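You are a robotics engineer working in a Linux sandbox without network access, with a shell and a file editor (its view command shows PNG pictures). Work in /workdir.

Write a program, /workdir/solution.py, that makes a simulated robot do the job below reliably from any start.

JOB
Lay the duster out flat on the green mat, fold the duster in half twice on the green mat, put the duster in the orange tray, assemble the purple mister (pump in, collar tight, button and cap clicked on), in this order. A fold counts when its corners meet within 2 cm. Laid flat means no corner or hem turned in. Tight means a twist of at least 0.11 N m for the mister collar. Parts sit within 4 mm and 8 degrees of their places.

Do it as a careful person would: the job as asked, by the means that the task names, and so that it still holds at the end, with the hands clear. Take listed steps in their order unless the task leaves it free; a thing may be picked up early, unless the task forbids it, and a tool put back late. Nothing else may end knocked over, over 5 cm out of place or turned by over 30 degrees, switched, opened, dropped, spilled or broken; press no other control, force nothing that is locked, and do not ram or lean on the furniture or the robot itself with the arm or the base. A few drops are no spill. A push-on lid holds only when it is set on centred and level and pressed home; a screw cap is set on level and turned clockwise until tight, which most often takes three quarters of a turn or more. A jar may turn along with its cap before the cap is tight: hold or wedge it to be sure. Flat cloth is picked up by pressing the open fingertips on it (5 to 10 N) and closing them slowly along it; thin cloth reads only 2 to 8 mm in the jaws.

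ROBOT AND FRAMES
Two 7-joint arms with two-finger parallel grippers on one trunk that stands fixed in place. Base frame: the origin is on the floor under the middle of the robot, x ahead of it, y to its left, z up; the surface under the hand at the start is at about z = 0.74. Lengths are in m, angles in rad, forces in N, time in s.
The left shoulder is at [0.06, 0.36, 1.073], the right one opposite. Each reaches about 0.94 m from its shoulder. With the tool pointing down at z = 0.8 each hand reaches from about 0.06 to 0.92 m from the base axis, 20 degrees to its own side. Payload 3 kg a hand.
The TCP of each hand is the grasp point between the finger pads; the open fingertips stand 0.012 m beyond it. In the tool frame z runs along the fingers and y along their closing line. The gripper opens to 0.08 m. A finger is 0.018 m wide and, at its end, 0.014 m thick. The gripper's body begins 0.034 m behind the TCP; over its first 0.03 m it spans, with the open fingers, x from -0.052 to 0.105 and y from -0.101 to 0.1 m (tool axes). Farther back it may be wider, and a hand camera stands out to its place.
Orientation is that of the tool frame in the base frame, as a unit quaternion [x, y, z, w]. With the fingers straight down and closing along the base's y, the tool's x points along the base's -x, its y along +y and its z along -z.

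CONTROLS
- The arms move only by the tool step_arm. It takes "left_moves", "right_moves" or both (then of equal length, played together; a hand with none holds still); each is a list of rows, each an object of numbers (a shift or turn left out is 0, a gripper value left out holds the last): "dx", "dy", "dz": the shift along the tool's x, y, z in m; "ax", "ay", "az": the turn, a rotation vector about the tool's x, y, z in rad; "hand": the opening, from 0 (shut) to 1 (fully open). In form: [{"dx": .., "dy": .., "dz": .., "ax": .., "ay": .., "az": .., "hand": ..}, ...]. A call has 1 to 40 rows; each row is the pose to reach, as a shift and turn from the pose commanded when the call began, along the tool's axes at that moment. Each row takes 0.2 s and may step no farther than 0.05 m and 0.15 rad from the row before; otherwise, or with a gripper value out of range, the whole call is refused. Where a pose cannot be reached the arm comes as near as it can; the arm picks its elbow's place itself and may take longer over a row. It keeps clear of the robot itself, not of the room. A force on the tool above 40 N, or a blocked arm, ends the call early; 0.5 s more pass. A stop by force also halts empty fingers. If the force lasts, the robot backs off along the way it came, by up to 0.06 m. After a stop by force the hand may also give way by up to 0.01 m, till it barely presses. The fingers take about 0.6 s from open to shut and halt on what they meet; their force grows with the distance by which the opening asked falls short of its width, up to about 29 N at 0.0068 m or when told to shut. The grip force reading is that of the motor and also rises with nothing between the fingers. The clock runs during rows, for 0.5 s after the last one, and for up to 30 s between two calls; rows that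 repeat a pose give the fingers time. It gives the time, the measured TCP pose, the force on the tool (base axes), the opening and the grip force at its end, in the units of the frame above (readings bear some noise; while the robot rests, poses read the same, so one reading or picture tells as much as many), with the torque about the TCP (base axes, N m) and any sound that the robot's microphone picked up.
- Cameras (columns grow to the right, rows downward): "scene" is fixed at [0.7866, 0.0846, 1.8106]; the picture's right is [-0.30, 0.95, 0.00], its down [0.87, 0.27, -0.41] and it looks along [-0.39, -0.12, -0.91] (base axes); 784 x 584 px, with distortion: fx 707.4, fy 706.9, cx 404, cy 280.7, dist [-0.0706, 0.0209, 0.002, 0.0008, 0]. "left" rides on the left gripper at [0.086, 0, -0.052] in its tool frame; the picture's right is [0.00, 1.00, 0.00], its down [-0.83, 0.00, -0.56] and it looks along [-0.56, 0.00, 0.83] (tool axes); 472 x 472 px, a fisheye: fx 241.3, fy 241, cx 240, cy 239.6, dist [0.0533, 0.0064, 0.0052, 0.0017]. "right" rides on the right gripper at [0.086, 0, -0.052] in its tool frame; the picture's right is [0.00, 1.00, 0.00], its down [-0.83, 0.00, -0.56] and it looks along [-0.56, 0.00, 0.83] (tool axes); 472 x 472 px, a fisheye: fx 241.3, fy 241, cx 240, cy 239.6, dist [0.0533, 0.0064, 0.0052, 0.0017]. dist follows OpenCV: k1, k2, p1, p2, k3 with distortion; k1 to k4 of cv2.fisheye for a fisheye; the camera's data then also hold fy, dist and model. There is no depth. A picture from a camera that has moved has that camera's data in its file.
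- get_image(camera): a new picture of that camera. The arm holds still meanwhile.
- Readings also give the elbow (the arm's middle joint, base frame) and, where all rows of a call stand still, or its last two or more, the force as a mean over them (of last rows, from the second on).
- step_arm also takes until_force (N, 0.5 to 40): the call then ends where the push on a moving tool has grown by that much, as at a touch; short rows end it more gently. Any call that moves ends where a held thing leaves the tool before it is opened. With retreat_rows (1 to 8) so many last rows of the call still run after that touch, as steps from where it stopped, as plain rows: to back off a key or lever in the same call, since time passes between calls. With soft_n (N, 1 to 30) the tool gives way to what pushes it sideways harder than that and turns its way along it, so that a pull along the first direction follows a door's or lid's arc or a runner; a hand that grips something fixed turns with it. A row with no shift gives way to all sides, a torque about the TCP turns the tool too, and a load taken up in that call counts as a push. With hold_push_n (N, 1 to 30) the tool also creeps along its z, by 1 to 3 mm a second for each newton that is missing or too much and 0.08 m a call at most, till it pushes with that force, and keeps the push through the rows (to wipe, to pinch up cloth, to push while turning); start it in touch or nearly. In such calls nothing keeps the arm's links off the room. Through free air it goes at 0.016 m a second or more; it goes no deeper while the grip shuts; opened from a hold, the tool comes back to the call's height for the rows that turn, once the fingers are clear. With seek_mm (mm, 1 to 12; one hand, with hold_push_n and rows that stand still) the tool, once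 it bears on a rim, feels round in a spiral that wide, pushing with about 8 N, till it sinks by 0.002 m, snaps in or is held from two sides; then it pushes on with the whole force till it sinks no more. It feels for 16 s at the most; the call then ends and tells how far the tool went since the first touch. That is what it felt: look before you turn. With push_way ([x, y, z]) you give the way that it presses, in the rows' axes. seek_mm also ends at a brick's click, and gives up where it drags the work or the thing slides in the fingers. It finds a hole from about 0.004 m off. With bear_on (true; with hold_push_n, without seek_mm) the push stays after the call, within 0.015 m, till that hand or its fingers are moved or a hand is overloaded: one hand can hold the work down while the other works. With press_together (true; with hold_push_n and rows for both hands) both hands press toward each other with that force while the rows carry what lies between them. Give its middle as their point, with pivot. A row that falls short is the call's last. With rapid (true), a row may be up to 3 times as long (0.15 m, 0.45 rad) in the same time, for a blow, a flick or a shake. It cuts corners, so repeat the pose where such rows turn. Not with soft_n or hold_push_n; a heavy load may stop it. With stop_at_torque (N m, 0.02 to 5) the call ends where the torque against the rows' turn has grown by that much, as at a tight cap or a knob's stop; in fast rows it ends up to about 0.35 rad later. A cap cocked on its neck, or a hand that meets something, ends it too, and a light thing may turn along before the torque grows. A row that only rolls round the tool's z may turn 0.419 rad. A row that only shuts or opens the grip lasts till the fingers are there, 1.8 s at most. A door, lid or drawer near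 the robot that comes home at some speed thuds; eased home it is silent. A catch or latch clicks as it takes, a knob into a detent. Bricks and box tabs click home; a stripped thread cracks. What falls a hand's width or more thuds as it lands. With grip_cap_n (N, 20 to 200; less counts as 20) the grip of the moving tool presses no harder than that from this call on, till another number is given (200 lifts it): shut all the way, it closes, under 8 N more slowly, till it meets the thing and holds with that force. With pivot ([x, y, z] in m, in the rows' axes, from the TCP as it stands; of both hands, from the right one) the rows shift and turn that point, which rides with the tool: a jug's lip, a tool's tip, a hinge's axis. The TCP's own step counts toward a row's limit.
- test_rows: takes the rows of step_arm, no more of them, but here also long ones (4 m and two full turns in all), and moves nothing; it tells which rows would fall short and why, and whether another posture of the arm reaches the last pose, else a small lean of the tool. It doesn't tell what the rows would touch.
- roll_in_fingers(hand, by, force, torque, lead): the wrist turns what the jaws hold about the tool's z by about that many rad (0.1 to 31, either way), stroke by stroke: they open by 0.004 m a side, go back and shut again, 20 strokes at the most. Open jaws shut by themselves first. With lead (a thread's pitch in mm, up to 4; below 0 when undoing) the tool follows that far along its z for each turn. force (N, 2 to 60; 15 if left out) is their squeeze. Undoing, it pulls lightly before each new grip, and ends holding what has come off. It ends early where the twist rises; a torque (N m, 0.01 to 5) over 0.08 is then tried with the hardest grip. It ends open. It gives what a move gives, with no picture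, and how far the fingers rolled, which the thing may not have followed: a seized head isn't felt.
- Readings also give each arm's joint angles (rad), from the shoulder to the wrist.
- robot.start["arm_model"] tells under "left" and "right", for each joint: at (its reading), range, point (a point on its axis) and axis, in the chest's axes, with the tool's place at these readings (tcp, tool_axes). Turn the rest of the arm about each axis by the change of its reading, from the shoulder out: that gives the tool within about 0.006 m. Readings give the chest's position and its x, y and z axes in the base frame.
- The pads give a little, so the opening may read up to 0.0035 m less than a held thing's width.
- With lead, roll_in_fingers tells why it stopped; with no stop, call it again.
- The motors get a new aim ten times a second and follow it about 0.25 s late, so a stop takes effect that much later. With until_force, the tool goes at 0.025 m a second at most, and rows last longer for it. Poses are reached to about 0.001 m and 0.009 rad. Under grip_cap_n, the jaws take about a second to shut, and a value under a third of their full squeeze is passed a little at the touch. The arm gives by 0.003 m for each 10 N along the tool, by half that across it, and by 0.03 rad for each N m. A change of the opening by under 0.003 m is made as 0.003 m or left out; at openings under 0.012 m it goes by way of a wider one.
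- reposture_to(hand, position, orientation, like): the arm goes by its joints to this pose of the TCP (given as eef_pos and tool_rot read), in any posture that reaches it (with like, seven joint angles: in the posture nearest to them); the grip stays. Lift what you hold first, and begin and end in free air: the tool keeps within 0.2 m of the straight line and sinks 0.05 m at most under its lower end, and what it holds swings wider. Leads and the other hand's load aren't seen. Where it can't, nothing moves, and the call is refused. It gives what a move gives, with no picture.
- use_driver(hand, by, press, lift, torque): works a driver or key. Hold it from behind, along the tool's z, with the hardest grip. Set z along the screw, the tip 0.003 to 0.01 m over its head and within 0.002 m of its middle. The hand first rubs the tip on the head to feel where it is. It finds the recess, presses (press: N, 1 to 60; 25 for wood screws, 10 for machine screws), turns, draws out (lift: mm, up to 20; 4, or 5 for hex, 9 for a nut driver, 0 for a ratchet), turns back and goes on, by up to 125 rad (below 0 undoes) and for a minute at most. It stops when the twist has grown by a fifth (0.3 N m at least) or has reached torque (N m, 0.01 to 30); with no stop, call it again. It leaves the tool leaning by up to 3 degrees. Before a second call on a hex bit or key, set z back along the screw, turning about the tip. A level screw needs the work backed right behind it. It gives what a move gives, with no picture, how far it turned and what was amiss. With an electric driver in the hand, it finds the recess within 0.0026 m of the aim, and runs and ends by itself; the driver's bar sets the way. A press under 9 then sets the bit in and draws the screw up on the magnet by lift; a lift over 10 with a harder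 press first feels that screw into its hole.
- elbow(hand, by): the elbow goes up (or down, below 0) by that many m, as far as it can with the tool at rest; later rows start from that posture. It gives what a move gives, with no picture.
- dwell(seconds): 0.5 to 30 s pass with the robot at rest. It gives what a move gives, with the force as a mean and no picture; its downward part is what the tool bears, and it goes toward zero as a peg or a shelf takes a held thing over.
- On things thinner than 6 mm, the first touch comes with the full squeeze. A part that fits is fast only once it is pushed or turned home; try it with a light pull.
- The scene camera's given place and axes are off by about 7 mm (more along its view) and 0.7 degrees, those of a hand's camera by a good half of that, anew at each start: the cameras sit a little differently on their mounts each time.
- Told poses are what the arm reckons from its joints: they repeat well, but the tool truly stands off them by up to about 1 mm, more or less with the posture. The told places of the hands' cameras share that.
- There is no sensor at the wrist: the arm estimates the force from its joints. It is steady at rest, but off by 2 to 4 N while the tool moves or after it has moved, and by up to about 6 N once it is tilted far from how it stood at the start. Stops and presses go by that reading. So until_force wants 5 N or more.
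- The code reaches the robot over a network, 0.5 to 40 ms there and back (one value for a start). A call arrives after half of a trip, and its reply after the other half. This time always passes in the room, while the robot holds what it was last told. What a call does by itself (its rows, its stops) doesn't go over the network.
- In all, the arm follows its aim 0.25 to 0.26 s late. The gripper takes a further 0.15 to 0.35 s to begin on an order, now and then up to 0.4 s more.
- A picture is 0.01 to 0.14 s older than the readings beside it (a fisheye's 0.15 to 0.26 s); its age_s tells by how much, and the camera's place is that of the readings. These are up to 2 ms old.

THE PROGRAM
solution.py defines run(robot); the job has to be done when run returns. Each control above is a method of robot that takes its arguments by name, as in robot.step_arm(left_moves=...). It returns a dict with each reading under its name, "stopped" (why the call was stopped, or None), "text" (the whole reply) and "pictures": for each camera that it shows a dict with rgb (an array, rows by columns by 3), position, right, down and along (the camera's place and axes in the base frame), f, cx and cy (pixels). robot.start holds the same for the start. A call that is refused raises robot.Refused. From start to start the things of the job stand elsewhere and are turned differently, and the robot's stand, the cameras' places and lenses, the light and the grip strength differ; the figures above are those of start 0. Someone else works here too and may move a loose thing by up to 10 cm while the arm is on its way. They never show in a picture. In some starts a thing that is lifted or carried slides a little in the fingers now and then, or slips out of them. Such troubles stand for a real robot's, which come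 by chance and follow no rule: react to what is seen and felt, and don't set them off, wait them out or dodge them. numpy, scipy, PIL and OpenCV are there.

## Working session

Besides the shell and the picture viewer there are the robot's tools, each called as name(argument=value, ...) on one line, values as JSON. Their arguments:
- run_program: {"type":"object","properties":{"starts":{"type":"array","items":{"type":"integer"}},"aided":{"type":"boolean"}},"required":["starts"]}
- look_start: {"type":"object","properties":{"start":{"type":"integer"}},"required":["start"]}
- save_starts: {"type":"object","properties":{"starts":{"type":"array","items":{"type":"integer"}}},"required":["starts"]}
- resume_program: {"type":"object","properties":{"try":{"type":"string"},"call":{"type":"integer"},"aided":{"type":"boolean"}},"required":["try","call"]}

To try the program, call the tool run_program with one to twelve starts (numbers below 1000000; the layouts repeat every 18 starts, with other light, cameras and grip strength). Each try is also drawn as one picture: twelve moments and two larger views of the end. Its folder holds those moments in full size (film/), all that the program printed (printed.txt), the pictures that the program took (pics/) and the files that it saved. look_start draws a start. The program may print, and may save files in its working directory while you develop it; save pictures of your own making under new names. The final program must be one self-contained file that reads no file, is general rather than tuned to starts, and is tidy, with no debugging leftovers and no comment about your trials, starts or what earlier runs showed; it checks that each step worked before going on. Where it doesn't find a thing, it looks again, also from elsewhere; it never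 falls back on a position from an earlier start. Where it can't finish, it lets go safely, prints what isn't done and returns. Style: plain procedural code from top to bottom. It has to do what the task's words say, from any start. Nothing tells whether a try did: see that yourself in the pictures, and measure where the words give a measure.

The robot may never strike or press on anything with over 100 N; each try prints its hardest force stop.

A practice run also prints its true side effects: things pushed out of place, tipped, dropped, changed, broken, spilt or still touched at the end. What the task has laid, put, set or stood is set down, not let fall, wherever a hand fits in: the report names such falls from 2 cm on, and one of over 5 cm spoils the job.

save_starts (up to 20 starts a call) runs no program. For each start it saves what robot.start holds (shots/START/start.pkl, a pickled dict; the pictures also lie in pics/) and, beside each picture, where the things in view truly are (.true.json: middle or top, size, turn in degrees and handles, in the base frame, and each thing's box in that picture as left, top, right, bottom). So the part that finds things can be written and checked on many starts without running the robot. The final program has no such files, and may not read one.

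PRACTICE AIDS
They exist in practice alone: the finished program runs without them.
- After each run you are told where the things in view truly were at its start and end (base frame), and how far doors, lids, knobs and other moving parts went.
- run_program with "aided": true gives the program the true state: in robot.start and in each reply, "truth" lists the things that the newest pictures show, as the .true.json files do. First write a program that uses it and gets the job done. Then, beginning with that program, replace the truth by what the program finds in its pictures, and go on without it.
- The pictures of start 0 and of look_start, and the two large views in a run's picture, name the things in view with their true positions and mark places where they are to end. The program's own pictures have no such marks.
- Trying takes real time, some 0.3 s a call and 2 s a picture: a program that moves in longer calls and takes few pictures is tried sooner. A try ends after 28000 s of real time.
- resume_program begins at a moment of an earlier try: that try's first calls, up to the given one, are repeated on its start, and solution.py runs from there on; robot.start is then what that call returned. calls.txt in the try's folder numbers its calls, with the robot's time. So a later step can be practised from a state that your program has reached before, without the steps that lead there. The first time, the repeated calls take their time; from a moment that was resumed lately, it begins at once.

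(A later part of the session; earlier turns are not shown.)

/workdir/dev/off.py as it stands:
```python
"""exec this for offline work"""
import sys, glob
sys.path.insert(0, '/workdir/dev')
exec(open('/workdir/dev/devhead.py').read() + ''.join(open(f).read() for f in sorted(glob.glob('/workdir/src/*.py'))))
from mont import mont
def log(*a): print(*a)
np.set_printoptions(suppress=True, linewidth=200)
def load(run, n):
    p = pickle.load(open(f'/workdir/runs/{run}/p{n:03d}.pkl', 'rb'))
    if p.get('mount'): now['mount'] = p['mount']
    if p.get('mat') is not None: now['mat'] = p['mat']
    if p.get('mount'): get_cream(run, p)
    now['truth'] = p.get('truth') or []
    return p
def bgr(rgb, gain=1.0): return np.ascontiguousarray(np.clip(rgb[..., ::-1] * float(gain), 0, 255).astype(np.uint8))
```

```bash
cd /workdir && sed -n 262,300p src/50_cloth_move.py; cat src/10_motion.py src/15_hand.py
```

```text
    set_jaws({hand: 0.0 if opening(hand) < 0.02 else opening(hand) for hand in HANDS}, 3)
    hand = "left" if holding(["left"]) else "right"
    other = "left" if hand == "right" else "right"
    let_go([other])
    if holding([hand]):
        travel({other: parking(other)}, 1.08)
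        steps = [pose(at_mat(x, 0.0), z, -SIDE[hand] * 1.2) for x, z in ((0.06, 1.17), (0.04, 1.0), (-0.06, 0.78))]
        move(hand, raised(hand, tool(hand), 1.12), *[unwound(hand, reachable(hand, q)) for q in steps], step=0.05)
    let_go([hand])


def take_second_corner():
    """Laid down by both hands, the duster is a triangle. Its tip is the corner next to the right hand's."""
    taut, way = np.clip(hands_apart(), 0.22, 0.4), 0.12
    span = min(taut, 0.29)
    end = at_mat(-0.125, -0.115) + span / 2 * heading(way + np.pi / 2)
    move_pair([held_pair(end + 0.12 * heading(way), way, 1.15, taut, 0.0)], 0.05, 0.2, rest=2)
    arc = [held_pair(middle, way, z, span, 0.0) for middle, z in laying_arc(end + 0.28 * heading(way), end, 1.01, 0.8)]
    if not hang_up(arc[0]) or not lay_down(arc[1:]):
        return False
    set_jaws({"left": 0.04})
    aside = shifted(pose(at_mat(-0.135, -0.125), 0.815, np.pi / 2), [0, 0, 0, 0, 0.1, -0.35])
    creep("left", shifted(tool("left"), [0.03, 0, 0.1]), step=0.04)
    swing("right", aside)
    view = cloth_view(look_from("left", view_pose("left", at_mat(0.01, 0.1), 1.14, -0.3, 0.4)))
    tips = [] if view is None else [tip for tip in cloth_tips(view) if is_corner(tip, 2.0)]
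    tips = [tip for tip in tips if 0.17 < np.linalg.norm(tip["at"] - aside[:2]) < 0.32 and tip["behind"] @ unit(aside[:2] - tip["at"]) > 0.8]
    log("APEX", now["npic"], [(t["at"] - now["mat"][:2], t["angle"], np.linalg.norm(t["at"] - aside[:2])) for t in tips], truth("duster"))  #dev
    if not tips:
        return False
    tip = min(tips, key=lambda tip: bearing(tip["at"] - aside[:2]))
    inward = heading(bearing(tip["behind"]) - np.pi / 2)
    return pinch({"left": corner_pose("left", tip["at"], tip["behind"], inward)})


def hem_grips(view, inward):
    """The two hands' poses on the ends of the hem from which the duster lies this way; None if they can't take it."""
    rim = cloth_rim(view)
    first, last = (np.argmax(rim @ heading(inward + side * 0.75 * np.pi)) for side in (1, -1))
import cv2
import numpy as np
from scipy import ndimage
from scipy.optimize import least_squares
from scipy.spatial.transform import Rotation

cv2.setNumThreads(1)

TABLE = 0.74
TIP = 0.012                     # the fingertips stand this far beyond the TCP
FULL_OPEN = 0.08
HANDS = ("left", "right")
SIDE = {"left": 1.0, "right": -1.0}
SHOULDER = {"left": np.array([0.06, 0.36, 1.073]), "right": np.array([0.06, -0.36, 1.073])}
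DOWN = np.diag([-1.0, 1.0, -1.0])
UP = np.array([0.0, 0.0, 1.0])

now = {}                        # the robot, its latest readings and what has been measured so far


# ---------------------------------------------------------------- poses
# A pose is [x, y, z, yaw, lean_x, lean_y]: the tool points down, is turned by yaw about the vertical
# (its camera then lies toward yaw + pi) and is leaned by a level rotation vector.

def unit(v):
    v = np.asarray(v, float)
    return v / (np.linalg.norm(v) + 1e-12)


def heading(angle):
    return np.array([np.cos(angle), np.sin(angle)])


def bearing(v):
    return float(np.arctan2(v[1], v[0]))


def wrap(angle):
    return (angle + np.pi) % (2 * np.pi) - np.pi


def turned(vector):
    return Rotation.from_rotvec(vector).as_matrix()


def pose(xy, z, yaw, pitch=0.0, roll=0.0):
    """A positive pitch raises the hand's camera."""
    lean = pitch * heading(yaw + np.pi / 2) - roll * heading(yaw)
    return np.array([xy[0], xy[1], z, yaw, lean[0], lean[1]])


def shifted(q, by):
    return q + np.r_[by, np.zeros(6 - len(by))]


def axes(q):
    return turned([q[4], q[5], 0.0]) @ turned([0.0, 0.0, q[3]]) @ DOWN


def middle_yaw(hand, q):
    """The yaw at which the last joint is in the middle of its range."""
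    wrist = q[:3] - 0.207 * axes(q)[:, 2]
    return bearing(wrist - SHOULDER[hand]) - SIDE[hand] * 0.9


def unwound(hand, q):
    """The same pose with the yaw counted so that the wrist can turn to it."""
    middle = middle_yaw(hand, q)
    return np.r_[q[:3], middle + wrap(q[3] - middle), q[4:]]


def pose_of(hand, point, matrix):
    swing = np.cross(-UP, matrix[:, 2])
    lean = unit(swing) * np.arctan2(np.linalg.norm(swing), -matrix[2, 2])
    upright = turned(-lean) @ matrix @ DOWN
    return unwound(hand, np.r_[point, bearing(upright[:, 0]), lean[:2]])


def tool(hand):
    return pose_of(hand, np.array(now[hand + "_eef_pos"]), Rotation.from_quat(now[hand + "_tool_rot"]).as_matrix())


def stretch(hand, q):
    """The distance from the shoulder to the wrist."""
    along = axes(q)[:, 2]
    back = SHOULDER[hand] - (q[:3] - 0.207 * along)
    return float(np.linalg.norm(back - 0.088 * unit(back - along * (back @ along))))


def can_reach(hand, q):
    return 0.24 < stretch(hand, q) < 0.705 and abs(wrap(q[3] - middle_yaw(hand, q))) < 2.35


def leaned_to_reach(hand, q):
    """The pose, with the fingers leaning outward as far as the arm needs to get there."""
    out = unit((q[:3] - SHOULDER[hand])[:2])
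    for lean in np.arange(0.0, 1.1, 0.02):
        trial = shifted(q, [0, 0, 0, 0, lean * out[1], -lean * out[0]])
        if stretch(hand, trial) < 0.69:
            break
    return trial


def arm_frames(hand, joints):
    """A point on each joint's axis, these axes, and the tool's place and axes."""
    model = now["arm_model"][hand]
    matrix, shift = np.array(now["chest axes"], float).T, np.array(now["chest position"], float)
    points, spins = np.array(model["point"]), np.array(model["axis"])
    steps = turned(spins * (joints - model["at"])[:, None])
    for i, step in enumerate(steps):
        point = points[i].copy()
        points[i], spins[i] = shift + matrix @ point, matrix @ spins[i]
        shift, matrix = shift + matrix @ (point - step @ point), matrix @ step
    return points, spins, shift + matrix @ model["tcp"], matrix @ np.array(model["tool_axes"]).T


def posture(hand, q):
    """Joint angles for the pose, with the elbow up and no joint near its end; None if there are none."""
    low, high = np.array(now["arm_model"][hand]["range"]).T
    joints = np.array([0.5, 0.1, 0.0, 2.0, 0.0, 1.05, -0.4])
    start = pose_of(hand, *arm_frames(hand, joints)[2:])
    for share in np.r_[np.linspace(0.07, 1.0, 14), np.ones(26)]:
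        aim = start + (unwound(hand, q) - start) * share
        points, spins, place, matrix = arm_frames(hand, joints)
        error = np.r_[aim[:3] - place, Rotation.from_matrix(axes(aim) @ matrix.T).as_rotvec()]
        jacobian = np.r_[np.cross(spins, place - points).T, spins.T]
        inverse = jacobian.T @ np.linalg.inv(jacobian @ jacobian.T + 2e-4 * np.eye(6))
        spare = np.linalg.svd(jacobian)[2][-1]
        pull = -0.5 * ((2 * joints - low - high) / (high - low)) ** 9 - 0.3 * joints * [0, 0, 1, 0, 0, 0, 0]
        change = inverse @ error + spare * (spare @ pull)
        joints = np.clip(joints + change / max(1.0, 2 * np.abs(change).max()), low + 0.04, high - 0.04)
    return joints if np.linalg.norm(error[:3]) < 0.002 and np.linalg.norm(error[3:]) < 0.01 else None


# ---------------------------------------------------------------- moving

def order(control, **arguments):
    started = time.time()  #dev
    reply = getattr(now["robot"], control)(**arguments)
    now.update({name: value for name, value in reply.items() if name != "pictures"})
    log_call(control, arguments, reply, started)  #dev
    return reply


def opening(hand):
    return now[hand + "_gripper_width"]


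def row_to(start, goal, width=None):
    back = axes(start).T
    change = np.r_[back @ (goal[:3] - start[:3]), Rotation.from_matrix(back @ axes(goal)).as_rotvec()]
    row = dict(zip(("dx", "dy", "dz", "ax", "ay", "az"), map(float, change)))
    if width is not None:
        row["hand"] = float(np.clip(width / FULL_OPEN, 0.0, 1.0))
    return row


def follow(paths, step=0.08, turn=0.3, widths=None, rest=0, **options):
    """Move the hands together through their lists of poses. Returns why they were stopped, or None."""
    widths = widths or {}
    last = {hand: tool(hand) for hand in paths}
    track = []
    for goals in zip(*paths.values()):
        goals = dict(zip(paths, goals))
        count = max(max(np.linalg.norm((goals[h] - last[h])[:3]) / step, np.linalg.norm((goals[h] - last[h])[3:]) / turn)
                    for h in paths)
        count = max(1, int(np.ceil(count - 0.02)))
        track += [{h: last[h] + (goals[h] - last[h]) * (i + 1) / count for h in paths} for i in range(count)]
        last = goals
    track += [last] * rest
    if step > 0.048 or turn > 0.145:
        options["rapid"] = True
    while track:
        start = {hand: tool(hand) for hand in paths}
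        count = 1
        while count < min(40, len(track)) and all(np.linalg.norm((track[count][h] - start[h])[3:]) < 3.0 for h in paths):
            count += 1
        rows = {h + "_moves": [row_to(start[h], goals[h], widths.get(h)) for goals in track[:count]] for h in paths}
        aim, track = track[count - 1], track[count:]
        if order("step_arm", **rows, **options)["stopped"]:
            return now["stopped"]
        if any(np.linalg.norm(gap[:3]) > 0.02 or np.linalg.norm(gap[3:]) > 0.1 for gap in (tool(h) - aim[h] for h in paths)):
            return "out of reach"
    return None


def move(hand, *goals, width=None, **options):
    return follow({hand: list(goals)}, widths={hand: width}, **options)


def creep(hand, *goals, step=0.03, **options):
    return move(hand, *goals, step=step, turn=0.14, **options)


def set_jaws(widths, rows=1, **options):
    moves = {hand + "_moves": [{"hand": float(np.clip(width / FULL_OPEN, 0.0, 1.0))}] * rows for hand, width in widths.items()}
    return order("step_arm", **moves, **options)


def swing(hand, q):
    """Go to a pose through free air, and into a good posture for it."""
    joints = posture(hand, q)
    try:
        if joints is not None:
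            return order("reposture_to", hand=hand, position=q[:3].tolist(), like=joints.tolist(),
                         orientation=Rotation.from_matrix(axes(q)).as_quat().tolist())["stopped"]
    except now["robot"].Refused as error:
        log("REFUSED", hand, q.round(3), joints.round(2), error)  #dev
        pass
    log("NO POSTURE", hand, q.round(3), joints)  #dev
    return move(hand, unwound(hand, q))


def raised(hand, q, height):
    return leaned_to_reach(hand, np.r_[q[:2], height, q[3:]]) if q[2] < height - 0.005 else q


def travel(goals, height=0.98, widths=None, **options):
    """Up to a safe height, across, and down to the goals."""
    far = {hand: q for hand, q in sorted(goals.items()) if np.abs((unwound(hand, q) - tool(hand)) * [10, 10, 0, 1, 1, 1]).max() > 0.1}
    low = {hand: [raised(hand, tool(hand), height)] for hand in far if tool(hand)[2] < height - 0.005}
    stop = follow(low) if low else None
    if all(tool(hand)[2] > min(0.9, height - 0.01) for hand in low):
        stop = None
    for hand, goal in far.items():
        stop = stop or swing(hand, raised(hand, goal, height))
    return stop or follow({hand: [unwound(hand, goal)] for hand, goal in goals.items()}, widths=widths, **options)


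def parking(hand):
    return pose([0.40, SIDE[hand] * 0.42 + now.get("mat", [0.0, 0.1])[1]], 1.08, 0.0)


# ---------------------------------------------------------------- the hand's shape, in the tool frame

def block(x, y, z):
    lines = [np.linspace(low, high, int(np.ceil((high - low) / 0.009)) + 1) for low, high in (x, y, z)]
    grid = np.stack(np.meshgrid(*lines, indexing="ij"), -1)
    shell = np.ones(grid.shape[:3], bool)
    shell[1:-1, 1:-1, 1:-1] = False
    return grid[shell]


BODY = np.concatenate([block((-0.021, 0.021), (-0.102, 0.102), (-0.07, -0.034)),
                       block((-0.032, 0.032), (-0.102, 0.102), (-0.105, -0.07)),
                       block((-0.053, -0.028), (-0.017, 0.017), (-0.078, -0.038)),
                       block((0.073, 0.109), (-0.016, 0.016), (-0.08, -0.044)),
                       block((0.03, 0.073), (-0.012, 0.012), (-0.1, -0.06)),
                       block((-0.045, 0.045), (-0.045, 0.045), (-0.2, -0.105)),
                       block((-0.07, -0.03), (-0.07, -0.03), (-0.14, -0.1))])
FINGER = np.array([[x, share * np.interp(z, [-0.034, 0.0, TIP], [0.026, 0.016, 0.014]), z]
                   for x in (-0.0095, -0.003, 0.003, 0.0095) for share in (0.0, 0.33, 0.67, 1.0)
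                   for z in np.linspace(-0.034, TIP, 9)])


def body_points(q):
    return q[:3] + BODY @ axes(q).T


def finger_points(q, width):
    one = FINGER + [0.0, width / 2, 0.0]
    return q[:3] + np.concatenate([one, one * [1, -1, 1]]) @ axes(q).T
```

```bash
cd /workdir && cat src/40_cloth_see.py src/20_camera.py dev/e40.py dev/devhead.py dev/show.py dev/mh.py dev/f3.sh
```

```text
# ---------------------------------------------------------------- seeing the duster

def on_mat(points, margin=0.0):
    mat = now["mat"]
    offset = np.asarray(points)[..., :2] - mat[:2]
    return np.maximum(np.abs(offset @ heading(mat[2])), np.abs(offset @ heading(mat[2] + np.pi / 2))) < mat[3] - margin


def cell_places(view):
    return to_world(view, np.stack(np.meshgrid(*map(np.arange, view["seen"].shape[::-1])), -1))


def cloth_view(shot, centre=None, z=MAT_TOP + 0.002):
    """A top view with the duster's mask, or None where it isn't to be seen."""
    view = top_view(shot, now["mat"][:2] if centre is None else centre, 0.29, z)
    red, blue, light = tints(view["rgb"])
    mat = on_mat(cell_places(view), 0.004) & view["seen"]
    green = mat & (red < -0.35)
    bare = np.median(red[green]) if green.sum() > 500 else -0.65
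    dyed = opened((red > 0.3) & (blue > -0.2) & (blue < 0.25) & view["seen"], 1)
    woven = closed(dyed, 14)
    mask = opened(np.where(mat, (red > 0.55 * bare) & (blue < 0.3) & grown(dyed, 24), woven), 2)
    found = [p for p in patches(mask, 3000) if (p & dyed).sum() > 0.35 * p.sum()]
    if not found:
        return None
    view.update(mask=ndimage.binary_fill_holes(found[0]), red=red, light=light)
    return view


def cloth_rim(view):
    """The outline, counter-clockwise, with a point every millimetre."""
    rim = to_world(view, ndimage.gaussian_filter1d(outline(view["mask"]), 2.0, axis=0, mode="wrap"))
    rim = rim if cv2.contourArea(rim.astype(np.float32), True) > 0 else rim[::-1]
    run = np.r_[0.0, np.cumsum(np.linalg.norm(np.diff(rim, axis=0), axis=1))]
    return np.stack([np.interp(np.arange(0.0, run[-1], 0.001), run, rim[:, k]) for k in (0, 1)], 1)


def cloth_tips(view, most=99):
    """The outline's tips, counter-clockwise: where their two edges would meet, the ways along these, and the outline to the next tip.
    Where there are too many, those are left out that add the least to the area between them."""
    rim = cloth_rim(view)
    ahead, behind = np.roll(rim, -35, 0) - rim, np.roll(rim, 35, 0) - rim
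    angles = (np.arctan2(behind[:, 1], behind[:, 0]) - np.arctan2(ahead[:, 1], ahead[:, 0])) % (2 * np.pi)
    found = np.flatnonzero((angles == ndimage.minimum_filter1d(angles, 70, mode="wrap")) & (angles < 2.25))
    while len(found) > most:
        found = np.delete(found, np.argmax([cv2.contourArea(np.delete(rim[found], i, 0).astype(np.float32)) for i in range(len(found))]))
    tips = []
    for index, following in zip(found, np.r_[found[1:], found[:1] + len(rim)]):
        runs = [rim[(index + way * np.arange(14, 72)) % len(rim)] for way in (1, -1)]
        ways = [np.linalg.svd(run - run.mean(0), full_matrices=False)[2][0] for run in runs]
        ways = [way * np.sign(way @ (run[-1] - run[0])) for way, run in zip(ways, runs)]
        steps = np.linalg.lstsq(np.c_[ways[0], -ways[1]], runs[1].mean(0) - runs[0].mean(0), rcond=None)[0]
        meeting = runs[0].mean(0) + steps[0] * ways[0]
        blunt = np.linalg.norm(meeting - rim[index])
        tips.append({"at": meeting if blunt < 0.02 else rim[index], "end": rim[index], "ahead": ways[0], "behind": ways[1],
                     "blunt": blunt, "angle": (bearing(ways[1]) - bearing(ways[0])) % (2 * np.pi), "edge": rim[np.arange(index, following) % len(rim)]})
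    return tips


def is_corner(tip, leeway=1.0):
    return abs(tip["angle"] - np.pi / 2) < 0.3 * leeway and tip["blunt"] < 0.012 * leeway


def cloth_edges(view, most=99):
    """The edges from tip to tip: both tips, the length, how far the outline strays from it, and the way into the cloth."""
    tips = cloth_tips(view, most)
    edges = []
    for first, second in zip(tips, tips[1:] + tips[:1]):
        inward = bearing(second["at"] - first["at"]) + np.pi / 2
        edges.append({"tips": (first, second), "length": np.linalg.norm(second["at"] - first["at"]), "inward": wrap(inward),
                      "stray": np.abs((first["edge"] - first["at"]) @ heading(inward)).max()})
    return edges


def edge_middle(edge):
    """The point of the outline halfway between the edge's tips."""
    first, second = (tip["at"] for tip in edge["tips"])
    line = edge["tips"][0]["edge"]
    return line[np.argmin(np.abs((line - (first + second) / 2) @ (second - first)))]


def cloth_area(view):
    return view["mask"].sum() * view["cell"] ** 2


# ---------------------------------------------------------------- cameras

def picture(camera):
    shot = dict(order("get_image", camera=camera)["pictures"][camera], camera=camera)
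    if camera in HANDS:
        shot["opening"] = opening(camera)
        shot["holding"] = now[camera + "_finger_force"] > 8
        shot["tool"] = tool(camera)
    keep_picture(shot)  #dev
    return shot


def viewpoint(shot, mount=None):
    """The camera's place and its axes (as rows), with the measured error of its mount taken out."""
    if mount is None:
        mount = now.get("mount", {}).get(shot["camera"], np.zeros(6))
    u, _, v = np.linalg.svd(np.array([shot["right"], shot["down"], shot["along"]], float))
    return shot["position"] + mount[:3] @ u @ v, turned(mount[3:]) @ u @ v


def fisheye_angle(angle, k):
    square = angle * angle
    return angle * (1 + square * (k[0] + square * (k[1] + square * (k[2] + square * k[3]))))


def project(shot, points, mount=None):
    place, rows = viewpoint(shot, mount)
    local = (np.asarray(points, float) - place) @ rows.T
    radius = np.hypot(local[..., 0], local[..., 1]) + 1e-12
    scale = fisheye_angle(np.arctan2(radius, local[..., 2]), shot["dist"]) / radius
    return np.stack([shot["f"] * scale * local[..., 0] + shot["cx"], shot["fy"] * scale * local[..., 1] + shot["cy"]], -1)


def rays(shot, pixels, mount=None):
    flat = (np.asarray(pixels, float) - [shot["cx"], shot["cy"]]) / [shot["f"], shot["fy"]]
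    radius = np.linalg.norm(flat, axis=-1) + 1e-12
    table = np.linspace(0.0, 1.6, 400)
    angle = np.interp(radius, fisheye_angle(table, shot["dist"]), table)
    local = np.concatenate([flat * (np.sin(angle) / radius)[..., None], np.cos(angle)[..., None]], -1)
    return local @ viewpoint(shot, mount)[1]


def on_level(shot, pixels, z, mount=None):
    place, way = viewpoint(shot, mount)[0], rays(shot, pixels, mount)
    return place + way * ((z - place[2]) / np.minimum(way[..., 2], -1e-3))[..., None]


def in_sight(shot, pixels):
    """Which pixels lie inside the lens's circle and are not covered by the hand's own body or fingers."""
    x, y = (pixels[..., 0] - shot["cx"]), (pixels[..., 1] - shot["cy"])
    size = shot["rgb"].shape
    inside = (np.abs(pixels - [size[1] / 2, size[0] / 2]) < np.array([size[1], size[0]]) / 2 - 3).all(-1)
    x, y = x / shot["f"], y / shot["fy"]
    gap = 8.6 * shot["opening"] / 2
    finger = (y > 0.21) & (np.abs(x) > gap + (0.1 if shot.get("holding") else -0.06)) & (np.abs(x) < gap + 0.22 + 0.85 * (y - 0.21))
    return inside & (np.hypot(x, y) < 1.12) & (y < 0.62 - 0.16 * x * x) & ~finger


def sample(image, pixels):
    flat = np.asarray(pixels, np.float32).reshape(-1, pixels.shape[-2], 2)
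    values = cv2.remap(image, flat[..., 0], flat[..., 1], cv2.INTER_LINEAR, borderMode=cv2.BORDER_REPLICATE)
    return values.reshape(pixels.shape[:-1] + image.shape[2:])


def top_view(shot, centre, half, z, cell=0.001):
    """The picture laid out on a level: rows run along x and columns along y."""
    line = np.arange(-half + cell / 2, half, cell)
    x, y = np.meshgrid(centre[0] + line, centre[1] + line, indexing="ij")
    pixels = project(shot, np.stack([x, y, np.full_like(x, z)], -1))
    return {"rgb": sample(shot["rgb"].astype(np.float32), pixels), "seen": in_sight(shot, pixels),
            "origin": np.array([x[0, 0], y[0, 0]]), "cell": cell}


def to_world(view, cells):
    """From (column, row) of a top view to (x, y)."""
    return view["origin"] + np.asarray(cells, float)[..., ::-1] * view["cell"]


def to_cells(view, points):
    return ((np.asarray(points, float)[..., :2] - view["origin"]) / view["cell"])[..., ::-1]


def tints(rgb, blur=1.0):
    """Redness and blueness against green, and brightness, all as logarithms."""
    logs = np.log(cv2.GaussianBlur(rgb.astype(np.float32), (0, 0), blur) + 4.0)
    return logs[..., 0] - logs[..., 1], logs[..., 2] - logs[..., 1], logs.mean(-1)


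def disc(radius):
    return cv2.getStructuringElement(cv2.MORPH_ELLIPSE, (2 * radius + 1, 2 * radius + 1))


def opened(mask, radius):
    return cv2.morphologyEx(mask.astype(np.uint8), cv2.MORPH_OPEN, disc(radius)) > 0


def closed(mask, radius):
    return cv2.morphologyEx(mask.astype(np.uint8), cv2.MORPH_CLOSE, disc(radius)) > 0


def grown(mask, radius):
    return cv2.dilate(mask.astype(np.uint8), disc(radius)) > 0


def patches(mask, least=1):
    """The connected parts of a mask, the largest first."""
    count, labels, stats, _ = cv2.connectedComponentsWithStats(mask.astype(np.uint8))
    ranked = sorted(range(1, count), key=lambda i: -stats[i, cv2.CC_STAT_AREA])
    return [labels == i for i in ranked[:12] if stats[i, cv2.CC_STAT_AREA] >= least]


def outline(mask):
    found = cv2.findContours(mask.astype(np.uint8), cv2.RETR_EXTERNAL, cv2.CHAIN_APPROX_NONE)[0]
    return max(found, key=len)[:, 0].astype(np.float32)


def view_pose(hand, xy, height, yaw=0.0, pitch=0.35, ahead=0.0):
    """The pose that puts the hand's camera at this height, over xy or so far short of it."""
    q = pose(np.asarray(xy)[:2] - ahead * heading(yaw), height, yaw, pitch)
    return leaned_to_reach(hand, shifted(q, -axes(q) @ [0.086, 0.0, -0.052]))


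def look_from(hand, q):
    travel({hand: q}, widths={hand: FULL_OPEN}, rest=1)
    return picture(hand)


def quick(robot):
    begin(robot); restore('050_start%d'%start_number(),12)
    now['tray']=(np.array([0.7646,-0.209]),0.157); now['bottle']=np.array([0.5408,-0.1372,0.874,0.0,0.0,1.0])
    v=cloth_view(picture('left')); show(v)
    fold_once(v)
    v=look_at_duster(); show(v,'fold1')
    return v
def open_corner(view):
    m=cloth_rim(view).mean(0); out=LENGTHWISE-0.25*np.pi
    return outer_corner(view,m+0.1*heading(out),out)
def run(robot):
    v=quick(robot)
    if not fold_again(v):
        log('RESULT MISS fold2'); picture('left'); picture('right'); return
    v=look_at_duster(); show(v,'fold2'); tip,out=open_corner(v)
    log('RESULT fold2',now['npic'],'call',now['calls'],*gaps(out+0.25*np.pi))
    if gaps(0)[-1]>25: return
    now['peek']=1
    if not draw_into_tray(tip,out): log('RESULT MISS carry')
    p=look_from('right',view_pose('right',now['tray'][0],1.0,0.0,0.4,0.03)); log('RESULT tray',now['npic'],*gaps(-np.pi/4),truth('duster'))
import time, pickle, os, sys
def log(*a):
    with open('log.txt', 'a') as f: print(*a, file=f)
def truth(name):
    d = [x for x in now.get('truth', []) if x['name'] == name]
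    return d[0] if d else None
def log_call(control, arguments, reply, started):
    now['calls'] = now.get('calls', 0) + 1
    with open('moves.pkl', 'ab') as f: pickle.dump((control, arguments, {k: v for k, v in reply.items() if k.startswith(('left_', 'right_', 'time', 'stopped'))}), f)
    if control == 'get_image':
        log(f"#{now['calls']} image {arguments['camera']} -> p{now.get('npic', 0) + 1:03d}"); return
    hs = [h for h in HANDS if h + '_moves' in arguments or arguments.get('hand') == h]
    opts = {k: v for k, v in arguments.items() if not k.endswith('_moves') and k != 'rapid'}
    n = max([len(v) for k, v in arguments.items() if k.endswith('_moves')] + [0])
    s = f"#{now['calls']} t={now['time']:.1f} ({time.time() - started:.0f}s) {control if control != 'step_arm' else ''} n{n} {opts or ''}"
    for h in hs:
        s += f" {h[0].upper()} {np.round(tool(h)[:3], 4).tolist()} {np.round(tool(h)[3:], 2).tolist()} F{now[h + '_force']} w{opening(h)} J{np.round(now[h + '_joint angles'], 1).tolist()}"
    extra = [l for l in reply['text'].split('\n') if not l.startswith(('time', 'left_', 'right_', 'chest', 'left joints', 'right joints', 'truth'))]
    log(s, ('| ' + ' '.join(extra)[:260]) if extra else '')
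def keep_picture(shot):
    now['npic'] = now.get('npic', 0) + 1
    pickle.dump(dict(shot, truth=now.get('truth'), mat=now.get('mat'), mount=now.get('mount'), cream=now.get('cream'), call=now['calls']), open(f"p{now['npic']:03d}.pkl", 'wb'))
def begin(robot):
    now.clear(); now.update({k: v for k, v in robot.start.items() if k != 'pictures'}, robot=robot)
def start_number():
    return int(os.getcwd().split('start')[-1])
def restore(run, n):
    p = pickle.load(open(f'/workdir/runs/{run}/p{n:03d}.pkl', 'rb')); now['mat'] = p['mat']; now['mount'] = p['mount']
    get_cream(run, p)
def get_cream(run, p):
    if p.get('cream'): now['cream'] = p['cream']; return
    if now.get('cream_of') == run.split('_')[1]: return
    import glob
    for r in [run] + [os.path.basename(d) for d in sorted(glob.glob('/workdir/runs/*_' + run.split('_')[1]))[::-1]]:
        if not os.path.exists(f'/workdir/runs/{r}/p008.pkl'): continue
        ps = [pickle.load(open(f'/workdir/runs/{r}/p{n:03d}.pkl', 'rb')) for n in range(1, 9)]
        if ps[0].get('mount') is None and [q['camera'][0] for q in ps] == list('rrrrllll'):
            measure_table_colour(ps); now['cream_of'] = run.split('_')[1]; return
def show(v,tag='flat?'):
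    if v is None: log('LOOK',now['npic'],tag,'call',now['calls'],'t',now['time'],0); return
    log('LOOK',now['npic'],tag,'call',now['calls'],'t',now['time'],round(cloth_area(v)/0.09,3),[(int(e['length']*1000),int(e['stray']*1000)) for e in cloth_edges(v)],truth('duster'))
def gaps(way):
    c=np.array(truth('duster')['own_corners']); m=c.mean(0)
    return 'along',((c-m)[:,:2]@heading(way)*1000).round(),'across',((c-m)[:,:2]@heading(way+np.pi/2)*1000).round(),'xy',round(1000*max(np.linalg.norm((a-b)[:2]) for a in c for b in c)),'max',round(1000*max(np.linalg.norm(a-b) for a in c for b in c))
NAME={'bottle':'mister bottle','pump':'mister pump','collar':'mister collar','button':'spray button','cap':'mister cap'}
OFF={'bottle':0.0625,'pump':0.052,'collar':-0.003,'button':0,'cap':0}
def error_of(kind,part):
    kind=kind.split()[0]; t=truth(NAME[kind])
    return None if t is None else ((part[:3]-OFF[kind]*part[3:]-t['centre'])*1000).round(1)
def check_held(hand,kind,held,tag):
    if not now.get('truth'): return
    shot=picture(hand); t=truth(NAME[kind]); b=truth('mister bottle'); p=truth('mister pump')
    part=out_of_hand(tool(hand),held); e=error_of(kind,part)
    seen,share=fit_part([shot],kind,part,(0.003,0.003,0.003,0.1),(6,3,2,1.5))
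    log(tag,kind,'p%d'%now['npic'],'call',now['calls'],'err(tool)',None if e is None else (e@axes(tool(hand))).round(1),'seen',((into_hand(tool(hand),seen)-held)*[1000,1000,1000,57,57,57]).round(1),round(share,2),'true',t and (t['centre'],t['tilt']),'bottle',b and b['centre'][:2],'pump',p and p['centre'])
def in_tool(hand,kind,part):
    e=error_of(kind,part)
    return None if e is None else (e@axes(tool(hand))).round(1)
def keep_note(**k):
    pickle.dump(k,open(f"n{now['npic']:03d}.pkl",'wb'))
def true_offset(kind):
    t=truth(NAME[kind]); b=truth('mister bottle'); p=truth('mister pump')
    if t is None or b is None: return None
    return ((np.array(t['centre'])-b['centre'])[:2]*1000).round(1), t['centre'][2], t['tilt'], 'bottle', b['centre'][:2], b['tilt'], 'pump', p and (((np.array(p['centre'])-b['centre'])[:2]*1000).round(1), p['tilt'])
def dev_stage():
    view=look_at_duster(); pts=cell_places(view)[view['mask']][::20]
    c=[at_mat(x,y) for x in np.arange(-0.15,0.16,0.03) for y in np.arange(-0.13,0.14,0.03)]
    c=[p for p in c if 0.42<p[0]<0.62 and p[1]<0.2]
    now['stage']=max(c,key=lambda p:min(np.linalg.norm(pts-p,axis=1).min(),0.11)-0.1*p[1])
    log('STAGE',now['stage'],np.linalg.norm(pts-now['stage'],axis=1).min())
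cd /workdir; r=$1; date; python3 dev/st.py $r c | sed -n '/fold1/,$p' | grep -v 'N *$' | grep -v '^#.*stops so far: [0-9]*, the hardest at 40 N *$' | cut -c1-330;  python3 dev/raw.py 4 0.8 1 $r:${2:-3,4,5,6,7,8,10,11}
```

```bash
cd /workdir && cat dev/raw.py dev/zm.py; ls runs/089_start9 runs/088_start9 | head -70; grep -n "LAID\|CORNER\|PINCH\|image" runs/089_start9/log.txt | cut -c1-420
```

```text
exec(open('/workdir/dev/off.py').read())
# raw.py cols scale flip run:n,n ...
ims=[];lab=[]
for a in sys.argv[4:]:
    run,ns=a.split(':')
    for n in ns.split(','):
        if not os.path.exists(f'/workdir/runs/{run}/p{int(n):03d}.pkl'): continue
        p=load(run,int(n)); im=bgr(p['rgb'],min(2.0,210/np.percentile(p['rgb'],97)))
        d=truth('duster')
        if d and p['camera']!='scene':
            for i,c in enumerate(d['own_corners']):
                q=project(p,np.array(c)); 
                if np.abs(q).max()<2000: cv2.circle(im,tuple(int(x) for x in q),4,[(255,255,0),(0,255,255),(255,0,0),(0,255,0)][i],-1)
        if sys.argv[3]=='1': im=np.ascontiguousarray(im[::-1,::-1])
        ims.append(im); lab.append(f'{run[9:]}:{n}')
cv2.imwrite('/workdir/v/a.png',mont(ims,int(sys.argv[1]),float(sys.argv[2]),1,lab))
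# zm.py run n,n x0,y0,x1,y1 zoom cols
import sys,pickle,numpy as np,cv2
exec(open('/workdir/dev/off.py').read())
run=sys.argv[1]; ns=[int(x) for x in sys.argv[2].split(',')]; x0,y0,x1,y1=[int(x) for x in sys.argv[3].split(',')]; z=float(sys.argv[4]); cols=int(sys.argv[5])
ims=[]
for n in ns:
    p=pickle.load(open(f'/workdir/runs/{run}/p{n:03d}.pkl','rb')); now['mount']=p['mount']
    im=cv2.resize(np.ascontiguousarray(bgr(p['rgb'],min(2.0,210/np.percentile(p['rgb'],97)))[::-1,::-1][y0:y1,x0:x1]),None,fx=z,fy=z,interpolation=cv2.INTER_CUBIC)
    t=[d for d in (p.get('truth') or []) if d['name']=='duster']
    if t:
        for c,col in zip(project(p,np.array(t[0]['own_corners'])),[(0,255,255),(255,255,0),(255,0,0),(0,255,0)]):
            cv2.circle(im,(int((471-c[0]-x0+.5)*z),int((471-c[1]-y0+.5)*z)),3,col,-1)
    cv2.putText(im,str(n),(4,16),0,0.6,(0,255,255),1); ims.append(im)
while len(ims)%cols: ims.append(ims[0]*0)
cv2.imwrite('/workdir/v/a.png',np.vstack([np.hstack(ims[i:i+cols]) for i in range(0,len(ims),cols)]))
runs/088_start9:
calls.txt
film
film.png
log.txt
moves.pkl
p001.pkl
p002.pkl
p003.pkl
p004.pkl
p005.pkl
p006.pkl
p007.pkl
p008.pkl
p009.pkl
p010.pkl
p011.pkl
p012.pkl
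pics
printed.txt
solution.py

runs/089_start9:
calls.txt
film
film.png
log.txt
moves.pkl
p001.pkl
p002.pkl
p003.pkl
p004.pkl
pics
printed.txt
solution.py
1:#1 image left -> p001
9:PINCH -0.002 [('left', 0.7571, 0.0026, 8.7), ('right', 0.757, 0.0026, 4.1)]
16:LAID None 0.0026 0.0026 [0.7, -0.1, 0.9] [-1.1, 1.1, 0.6] {'name': 'duster', 'centre': [0.615, 0.089, 0.746], 'corners': [[0.451, 0.101, 0.744], [0.712, -0.043, 0.746], [0.777, 0.07, 0.752], [0.514, 0.22, 0.749]], 'top_z': 0.762, 'own_corners': [[0.712, -0.042, 0.744], [0.712, -0.043, 0.746], [0.451, 0.1, 0.748], [0.451, 0.101, 0.744]], 'lies_open': 0.49}
27:#22 image left -> p002
38:PINCH 0.0 [('right', 0.7578, 0.0085, 6.4), ('left', 0.7589, 0.009, 11.9)]
40:LAID None 0.0045 0.0075 [-0.2, 1.6, 1.5] [0.4, 0.0, -1.3] {'name': 'duster', 'centre': [0.652, 0.071, 0.768], 'corners': [[0.559, 0.039, 0.749], [0.712, -0.042, 0.744], [0.779, 0.082, 0.755], [0.641, 0.163, 0.745]], 'top_z': 0.862, 'own_corners': [[0.712, -0.042, 0.744], [0.71, -0.04, 0.746], [0.604, 0.014, 0.86], [0.6, 0.12, 0.746]], 'lies_open': 0.3}
41:#33 image right -> p003
42:CORNER 3 [ 0.71304381 -0.05081633] -1.29 (np.float64(0.0015997100886377476), array([ 0.7171033, -0.046816 ]), np.float64(-1.2791103758388127)) {'name': 'duster', 'centre': [0.652, 0.071, 0.768], 'corners': [[0.559, 0.039, 0.749], [0.712, -0.042, 0.744], [0.779, 0.082, 0.755], [0.641, 0.163, 0.745]], 'top_z': 0.862, 'own_corners': [[0.712, -0.042, 0.744], [0.71, -0.04, 0.746], [0.604, 0.014, 0.86], [0.6, 0.12, 0.74
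44:LAID None 0.0045 0.0075 [0.0, 1.6, 2.7] [0.1, 0.2, -1.2] {'name': 'duster', 'centre': [0.671, 0.062, 0.749], 'corners': [[0.575, 0.03, 0.756], [0.712, -0.042, 0.744], [0.779, 0.084, 0.755], [0.651, 0.157, 0.755]], 'top_z': 0.775, 'own_corners': [[0.712, -0.042, 0.744], [0.71, -0.04, 0.746], [0.667, -0.018, 0.771], [0.617, 0.103, 0.765]], 'lies_open': 0.27}
57:#46 image left -> p004
59:CORNER 4 [ 0.70627667 -0.0409722 ] -1.31 (np.float64(0.0008251182701114347), array([ 0.71314531, -0.04979948]), np.float64(-1.2889969389957465)) {'name': 'duster', 'centre': [0.677, 0.059, 0.748], 'corners': [[0.58, 0.027, 0.746], [0.712, -0.042, 0.744], [0.782, 0.086, 0.749], [0.652, 0.157, 0.744]], 'top_z': 0.768, 'own_corners': [[0.712, -0.042, 0.744], [0.711, -0.041, 0.746], [0.701, -0.037, 0.749], [0.642, 0.1
```

```bash
cd /workdir && grep -n "image" runs/088_start9/log.txt runs/087_start9/log.txt runs/086_start9/log.txt | cut -c1-100; python3 dev/raw.py 3 1.1 1 089_start9:2,3,4 088_start9:2,3,4
```

```text
runs/088_start9/log.txt:1:#1 image left -> p001
runs/088_start9/log.txt:27:#22 image left -> p002
runs/088_start9/log.txt:42:#34 image right -> p003
runs/088_start9/log.txt:55:#45 image left -> p004
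runs/088_start9/log.txt:65:#52 image right -> p005
runs/088_start9/log.txt:68:#54 image right -> p006
runs/088_start9/log.txt:72:#56 image right -> p007
runs/088_start9/log.txt:75:#58 image right -> p008
runs/088_start9/log.txt:78:#60 image right -> p009
runs/088_start9/log.txt:81:#62 image right -> p010
runs/088_start9/log.txt:85:#65 image right -> p011
runs/088_start9/log.txt:91:#70 image right -> p012
runs/087_start9/log.txt:1:#1 image left -> p001
runs/087_start9/log.txt:27:#22 image left -> p002
runs/087_start9/log.txt:36:#30 image right -> p003
runs/087_start9/log.txt:39:#32 image right -> p004
runs/087_start9/log.txt:43:#34 image right -> p005
runs/087_start9/log.txt:47:#36 image left -> p006
runs/087_start9/log.txt:48:#37 image right -> p007
runs/087_start9/log.txt:49:#38 image right -> p008
runs/087_start9/log.txt:53:#40 image left -> p009
runs/087_start9/log.txt:54:#41 image right -> p010
runs/087_start9/log.txt:57:#43 image right -> p011
runs/087_start9/log.txt:60:#45 image right -> p012
runs/087_start9/log.txt:69:#53 image left -> p013
runs/087_start9/log.txt:79:#60 image right -> p014
runs/087_start9/log.txt:82:#62 image right -> p015
runs/087_start9/log.txt:86:#64 image right -> p016
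runs/087_start9/log.txt:89:#66 image right -> p017
runs/087_start9/log.txt:92:#68 image right -> p018
runs/087_start9/log.txt:95:#70 image right -> p019
runs/087_start9/log.txt:101:#75 image right -> p020
runs/086_start9/log.txt:1:#1 image left -> p001
runs/086_start9/log.txt:27:#22 image left -> p002
runs/086_start9/log.txt:36:#30 image right -> p003
runs/086_start9/log.txt:39:#32 image right -> p004
runs/086_start9/log.txt:43:#34 image right -> p005
runs/086_start9/log.txt:47:#36 image left -> p006
runs/086_start9/log.txt:48:#37 image right -> p007
runs/086_start9/log.txt:49:#38 image right -> p008
runs/086_start9/log.txt:53:#40 image left -> p009
runs/086_start9/log.txt:54:#41 image right -> p010
runs/086_start9/log.txt:57:#43 image right -> p011
runs/086_start9/log.txt:60:#45 image right -> p012
runs/086_start9/log.txt:69:#53 image left -> p013
runs/086_start9/log.txt:79:#60 image right -> p014
runs/086_start9/log.txt:82:#62 image right -> p015
runs/086_start9/log.txt:86:#64 image right -> p016
runs/086_start9/log.txt:89:#66 image right -> p017
runs/086_start9/log.txt:92:#68 image right -> p018
runs/086_start9/log.txt:95:#70 image right -> p019
runs/086_start9/log.txt:101:#75 image right -> p020
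```

View /workdir/v/a.png

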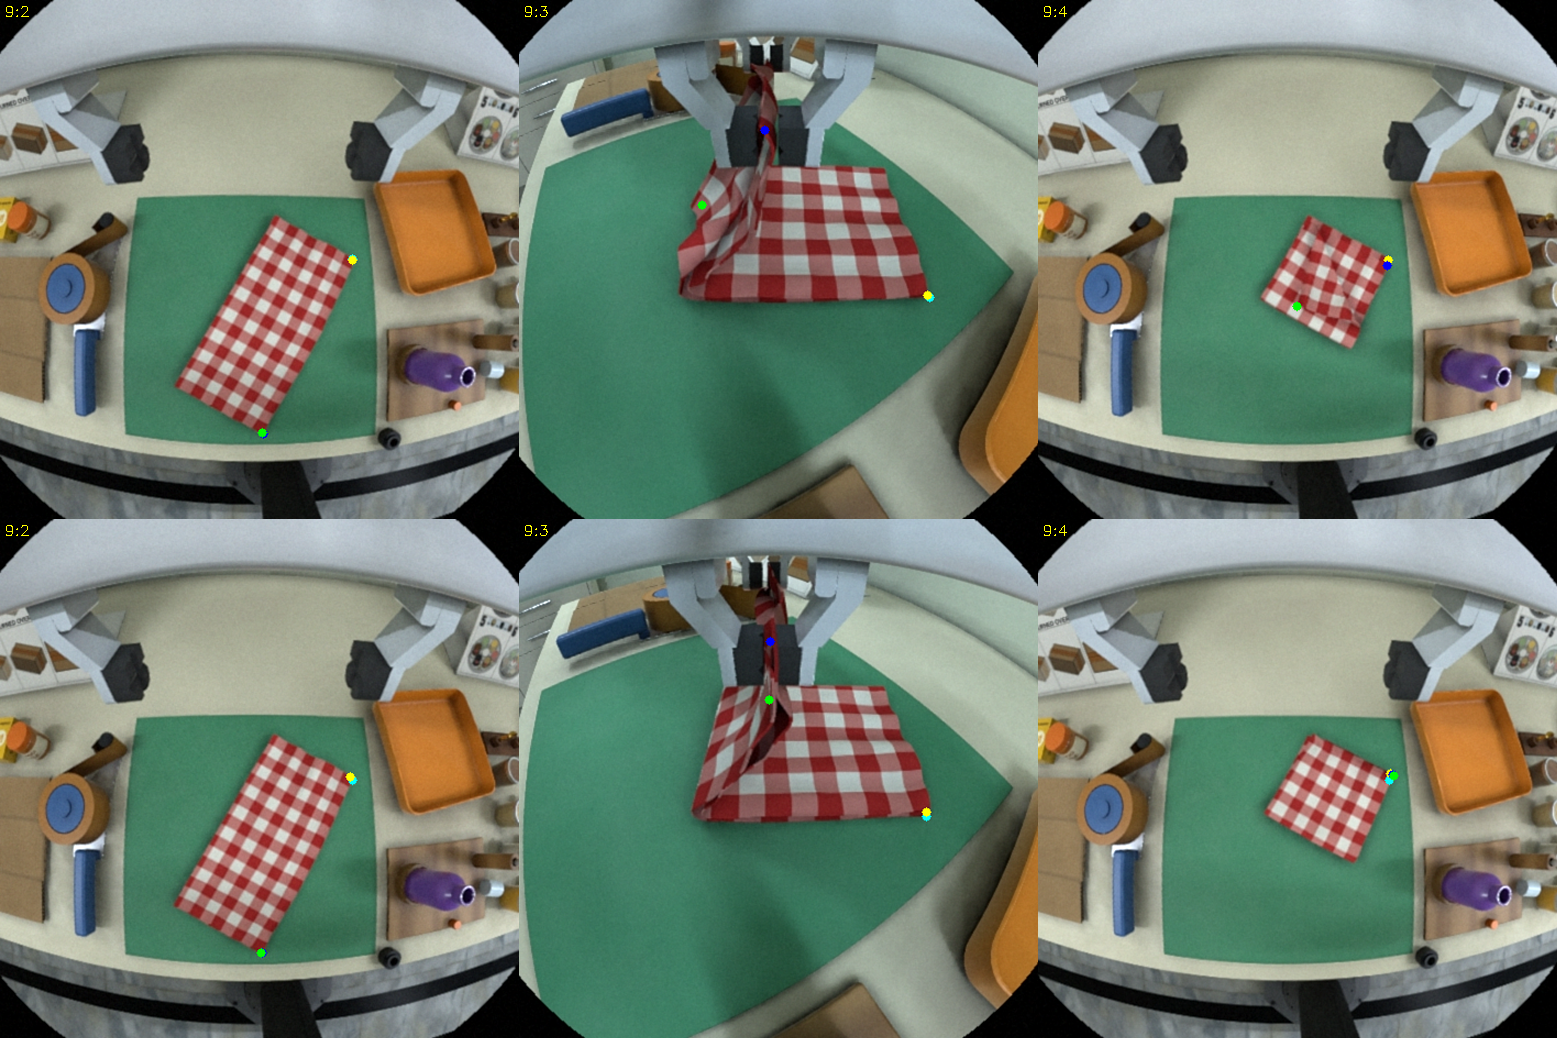

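```bash
cd /workdir && python3 dev/zm.py 087_start9 3,4,5 130,60,330,200 2.6 3; cp v/a.png v/b.png;  python3 dev/zm.py 086_start9 3,4,5 130,60,330,200 2.6 3; cp v/a.png v/c.png; python3 dev/zm.py 085_start9 3,4,5 130,60,330,200 2.6 3; python3 -c "
import cv2,numpy as np
cv2.imwrite('v/a.png',np.vstack([cv2.imread('v/'+n+'.png') for n in 'abc']))"; grep -h "DOWN\|TENT\|NECK\|PINCH 0.0" runs/08[567]_start9/log.txt | sed 's/{.name.*own_corners/ /' | cut -c1-330
```

```text
DOWN 3 [([-5.3, 2.0, 5.5], [-0.19, -0.01, -0.07]), ([-0.4, -2.5, 9.9], [-0.11, 0.33, 0.35])]  ': [[0.715, -0.04, 0.744], [0.713, -0.041, 0.745], [0.459, 0.096, 0.751], [0.453, 0.101, 0.744]], 'lies_open': 0.51}
TENT 4 [([-5.5, 3.7, 5.8], 0.0126), ([-5.9, 5.1, 11.8], 0.0125)]  ': [[0.715, -0.04, 0.744], [0.71, -0.036, 0.746], [0.483, 0.085, 0.763], [0.48, 0.087, 0.745]], 'lies_open': 0.46}
PINCH 0.0 [('right', 0.7577, 0.0032, 6.3), ('left', 0.7591, 0.0045, 11.5)]
NECK 5 [-0.00401881  0.00462553  0.0011     -0.00476575  0.00044639 -0.01245914] [-4.34099170e-03  4.32002776e-03  1.70000000e-03 -3.08134552e-03
TNECK 14 along [ 1. -1.  1. -0.] across [-0. -1. -0.  2.] xy 3 max 30  ': [[0.712, -0.032, 0.744], [0.71, -0.032, 0.746], [0.712, -0.032, 0.755], [0.712, -0.03, 0.774]], 'lies_open': 0.24}
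DOWN 3 [([-4.9, 1.5, 5.2], [-0.23, -0.04, -0.14]), ([0.7, 0.4, 6.1], [-0.06, 0.17, 0.23])]  ': [[0.714, -0.04, 0.744], [0.712, -0.04, 0.744], [0.457, 0.097, 0.75], [0.452, 0.102, 0.744]], 'lies_open': 0.5}
TENT 4 [([-6.9, 1.8, 8.7], 0.0125), ([-6.4, 5.7, 13.1], 0.0122)]  ': [[0.715, -0.039, 0.744], [0.71, -0.039, 0.744], [0.479, 0.087, 0.752], [0.479, 0.088, 0.745]], 'lies_open': 0.46}
PINCH 0.0 [('right', 0.7575, 0.007, 6.3), ('left', 0.7589, 0.0083, 11.3)]
NECK 5 [-0.00571279  0.00385754  0.0009     -0.00258507 -0.00373905 -0.00587052] [-0.00573186  0.00352401  0.0015     -0.00097348 -0.00343774 -0.00667741]  ': [[0.715, -0.039, 0.744], [0.71, -0.039, 0.744], [0.481, 0.086, 0.752], [0.482, 0.086, 0.745]], 'lies_open': 0.46}
DOWN 14 [([1.1, 0.0, -0.2], [-0.21, -0.12, -0.1])]  ': [[0.715, -0.039, 0.744], [0.714, -0.041, 0.745], [0.716, -0.04, 0.756], [0.714, -0.039, 0.76]], 'lies_open': 0.26}
TENT 15 [([1.9, -0.3, 1.2], 0.0118)]  ': [[0.72, -0.028, 0.744], [0.718, -0.031, 0.744], [0.715, -0.034, 0.762], [0.711, -0.034, 0.765]], 'lies_open': 0.24}
PINCH 0.0 [('right', 0.7592, 0.0045, 2.0)]
TNECK 16 along [ 3.  4.  1. -8.] across [ 8.  2. -4. -6.] xy 18 max 36  ': [[0.721, -0.024, 0.744], [0.719, -0.029, 0.744], [0.713, -0.033, 0.767], [0.704, -0.03, 0.775]], 'lies_open': 0.24}
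DOWN 3 [([-5.0, 1.6, 4.5], [-0.27, -0.01, 0.0]), ([-0.4, -1.2, 7.8], [-0.09, 0.1, 0.24])]  ': [[0.715, -0.041, 0.744], [0.713, -0.041, 0.745], [0.458, 0.097, 0.751], [0.453, 0.1, 0.744]], 'lies_open': 0.5}
TENT 4 [([-5.2, 3.7, 8.6], 0.012), ([-3.8, 3.9, 8.6], 0.0128)]  ': [[0.715, -0.04, 0.744], [0.711, -0.038, 0.745], [0.479, 0.087, 0.757], [0.479, 0.086, 0.746]], 'lies_open': 0.47}
PINCH 0.0 [('right', 0.7575, 0.0091, 10.0), ('left', 0.759, 0.0048, 8.2)]
NECK 5 [-0.00508547  0.00371632  0.001       0.0035709  -0.01088191 -0.01046464] [-0.00544371  0.0037527   0.0015      0.00045282  0.0016698  -0.0036969 ]  ': [[0.715, -0.04, 0.744], [0.711, -0.038, 0.745], [0.481, 0.087, 0.757], [0.481, 0.085, 0.746]], 'lies_open': 0.46}
DOWN 14 [([-1.5, 3.0, 1.1], [-0.33, -0.07, -0.1])]  ': [[0.715, -0.04, 0.744], [0.712, -0.041, 0.744], [0.718, -0.04, 0.75], [0.713, -0.041, 0.76]], 'lies_open': 0.26}
TENT 15 [([-1.7, 1.9, -0.2], 0.012)]  ': [[0.715, -0.04, 0.744], [0.712, -0.041, 0.744], [0.718, -0.041, 0.749], [0.712, -0.041, 0.76]], 'lies_open': 0.24}
PINCH 0.0 [('right', 0.7585, 0.009, -0.7)]
TNECK 16 along [ 0. -2.  3. -2.] across [ 1. -2.  1. -1.] xy 6 max 16  ': [[0.715, -0.04, 0.744], [0.712, -0.041, 0.744], [0.718, -0.041, 0.749], [0.712, -0.04, 0.76]], 'lies_open': 0.24}
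```

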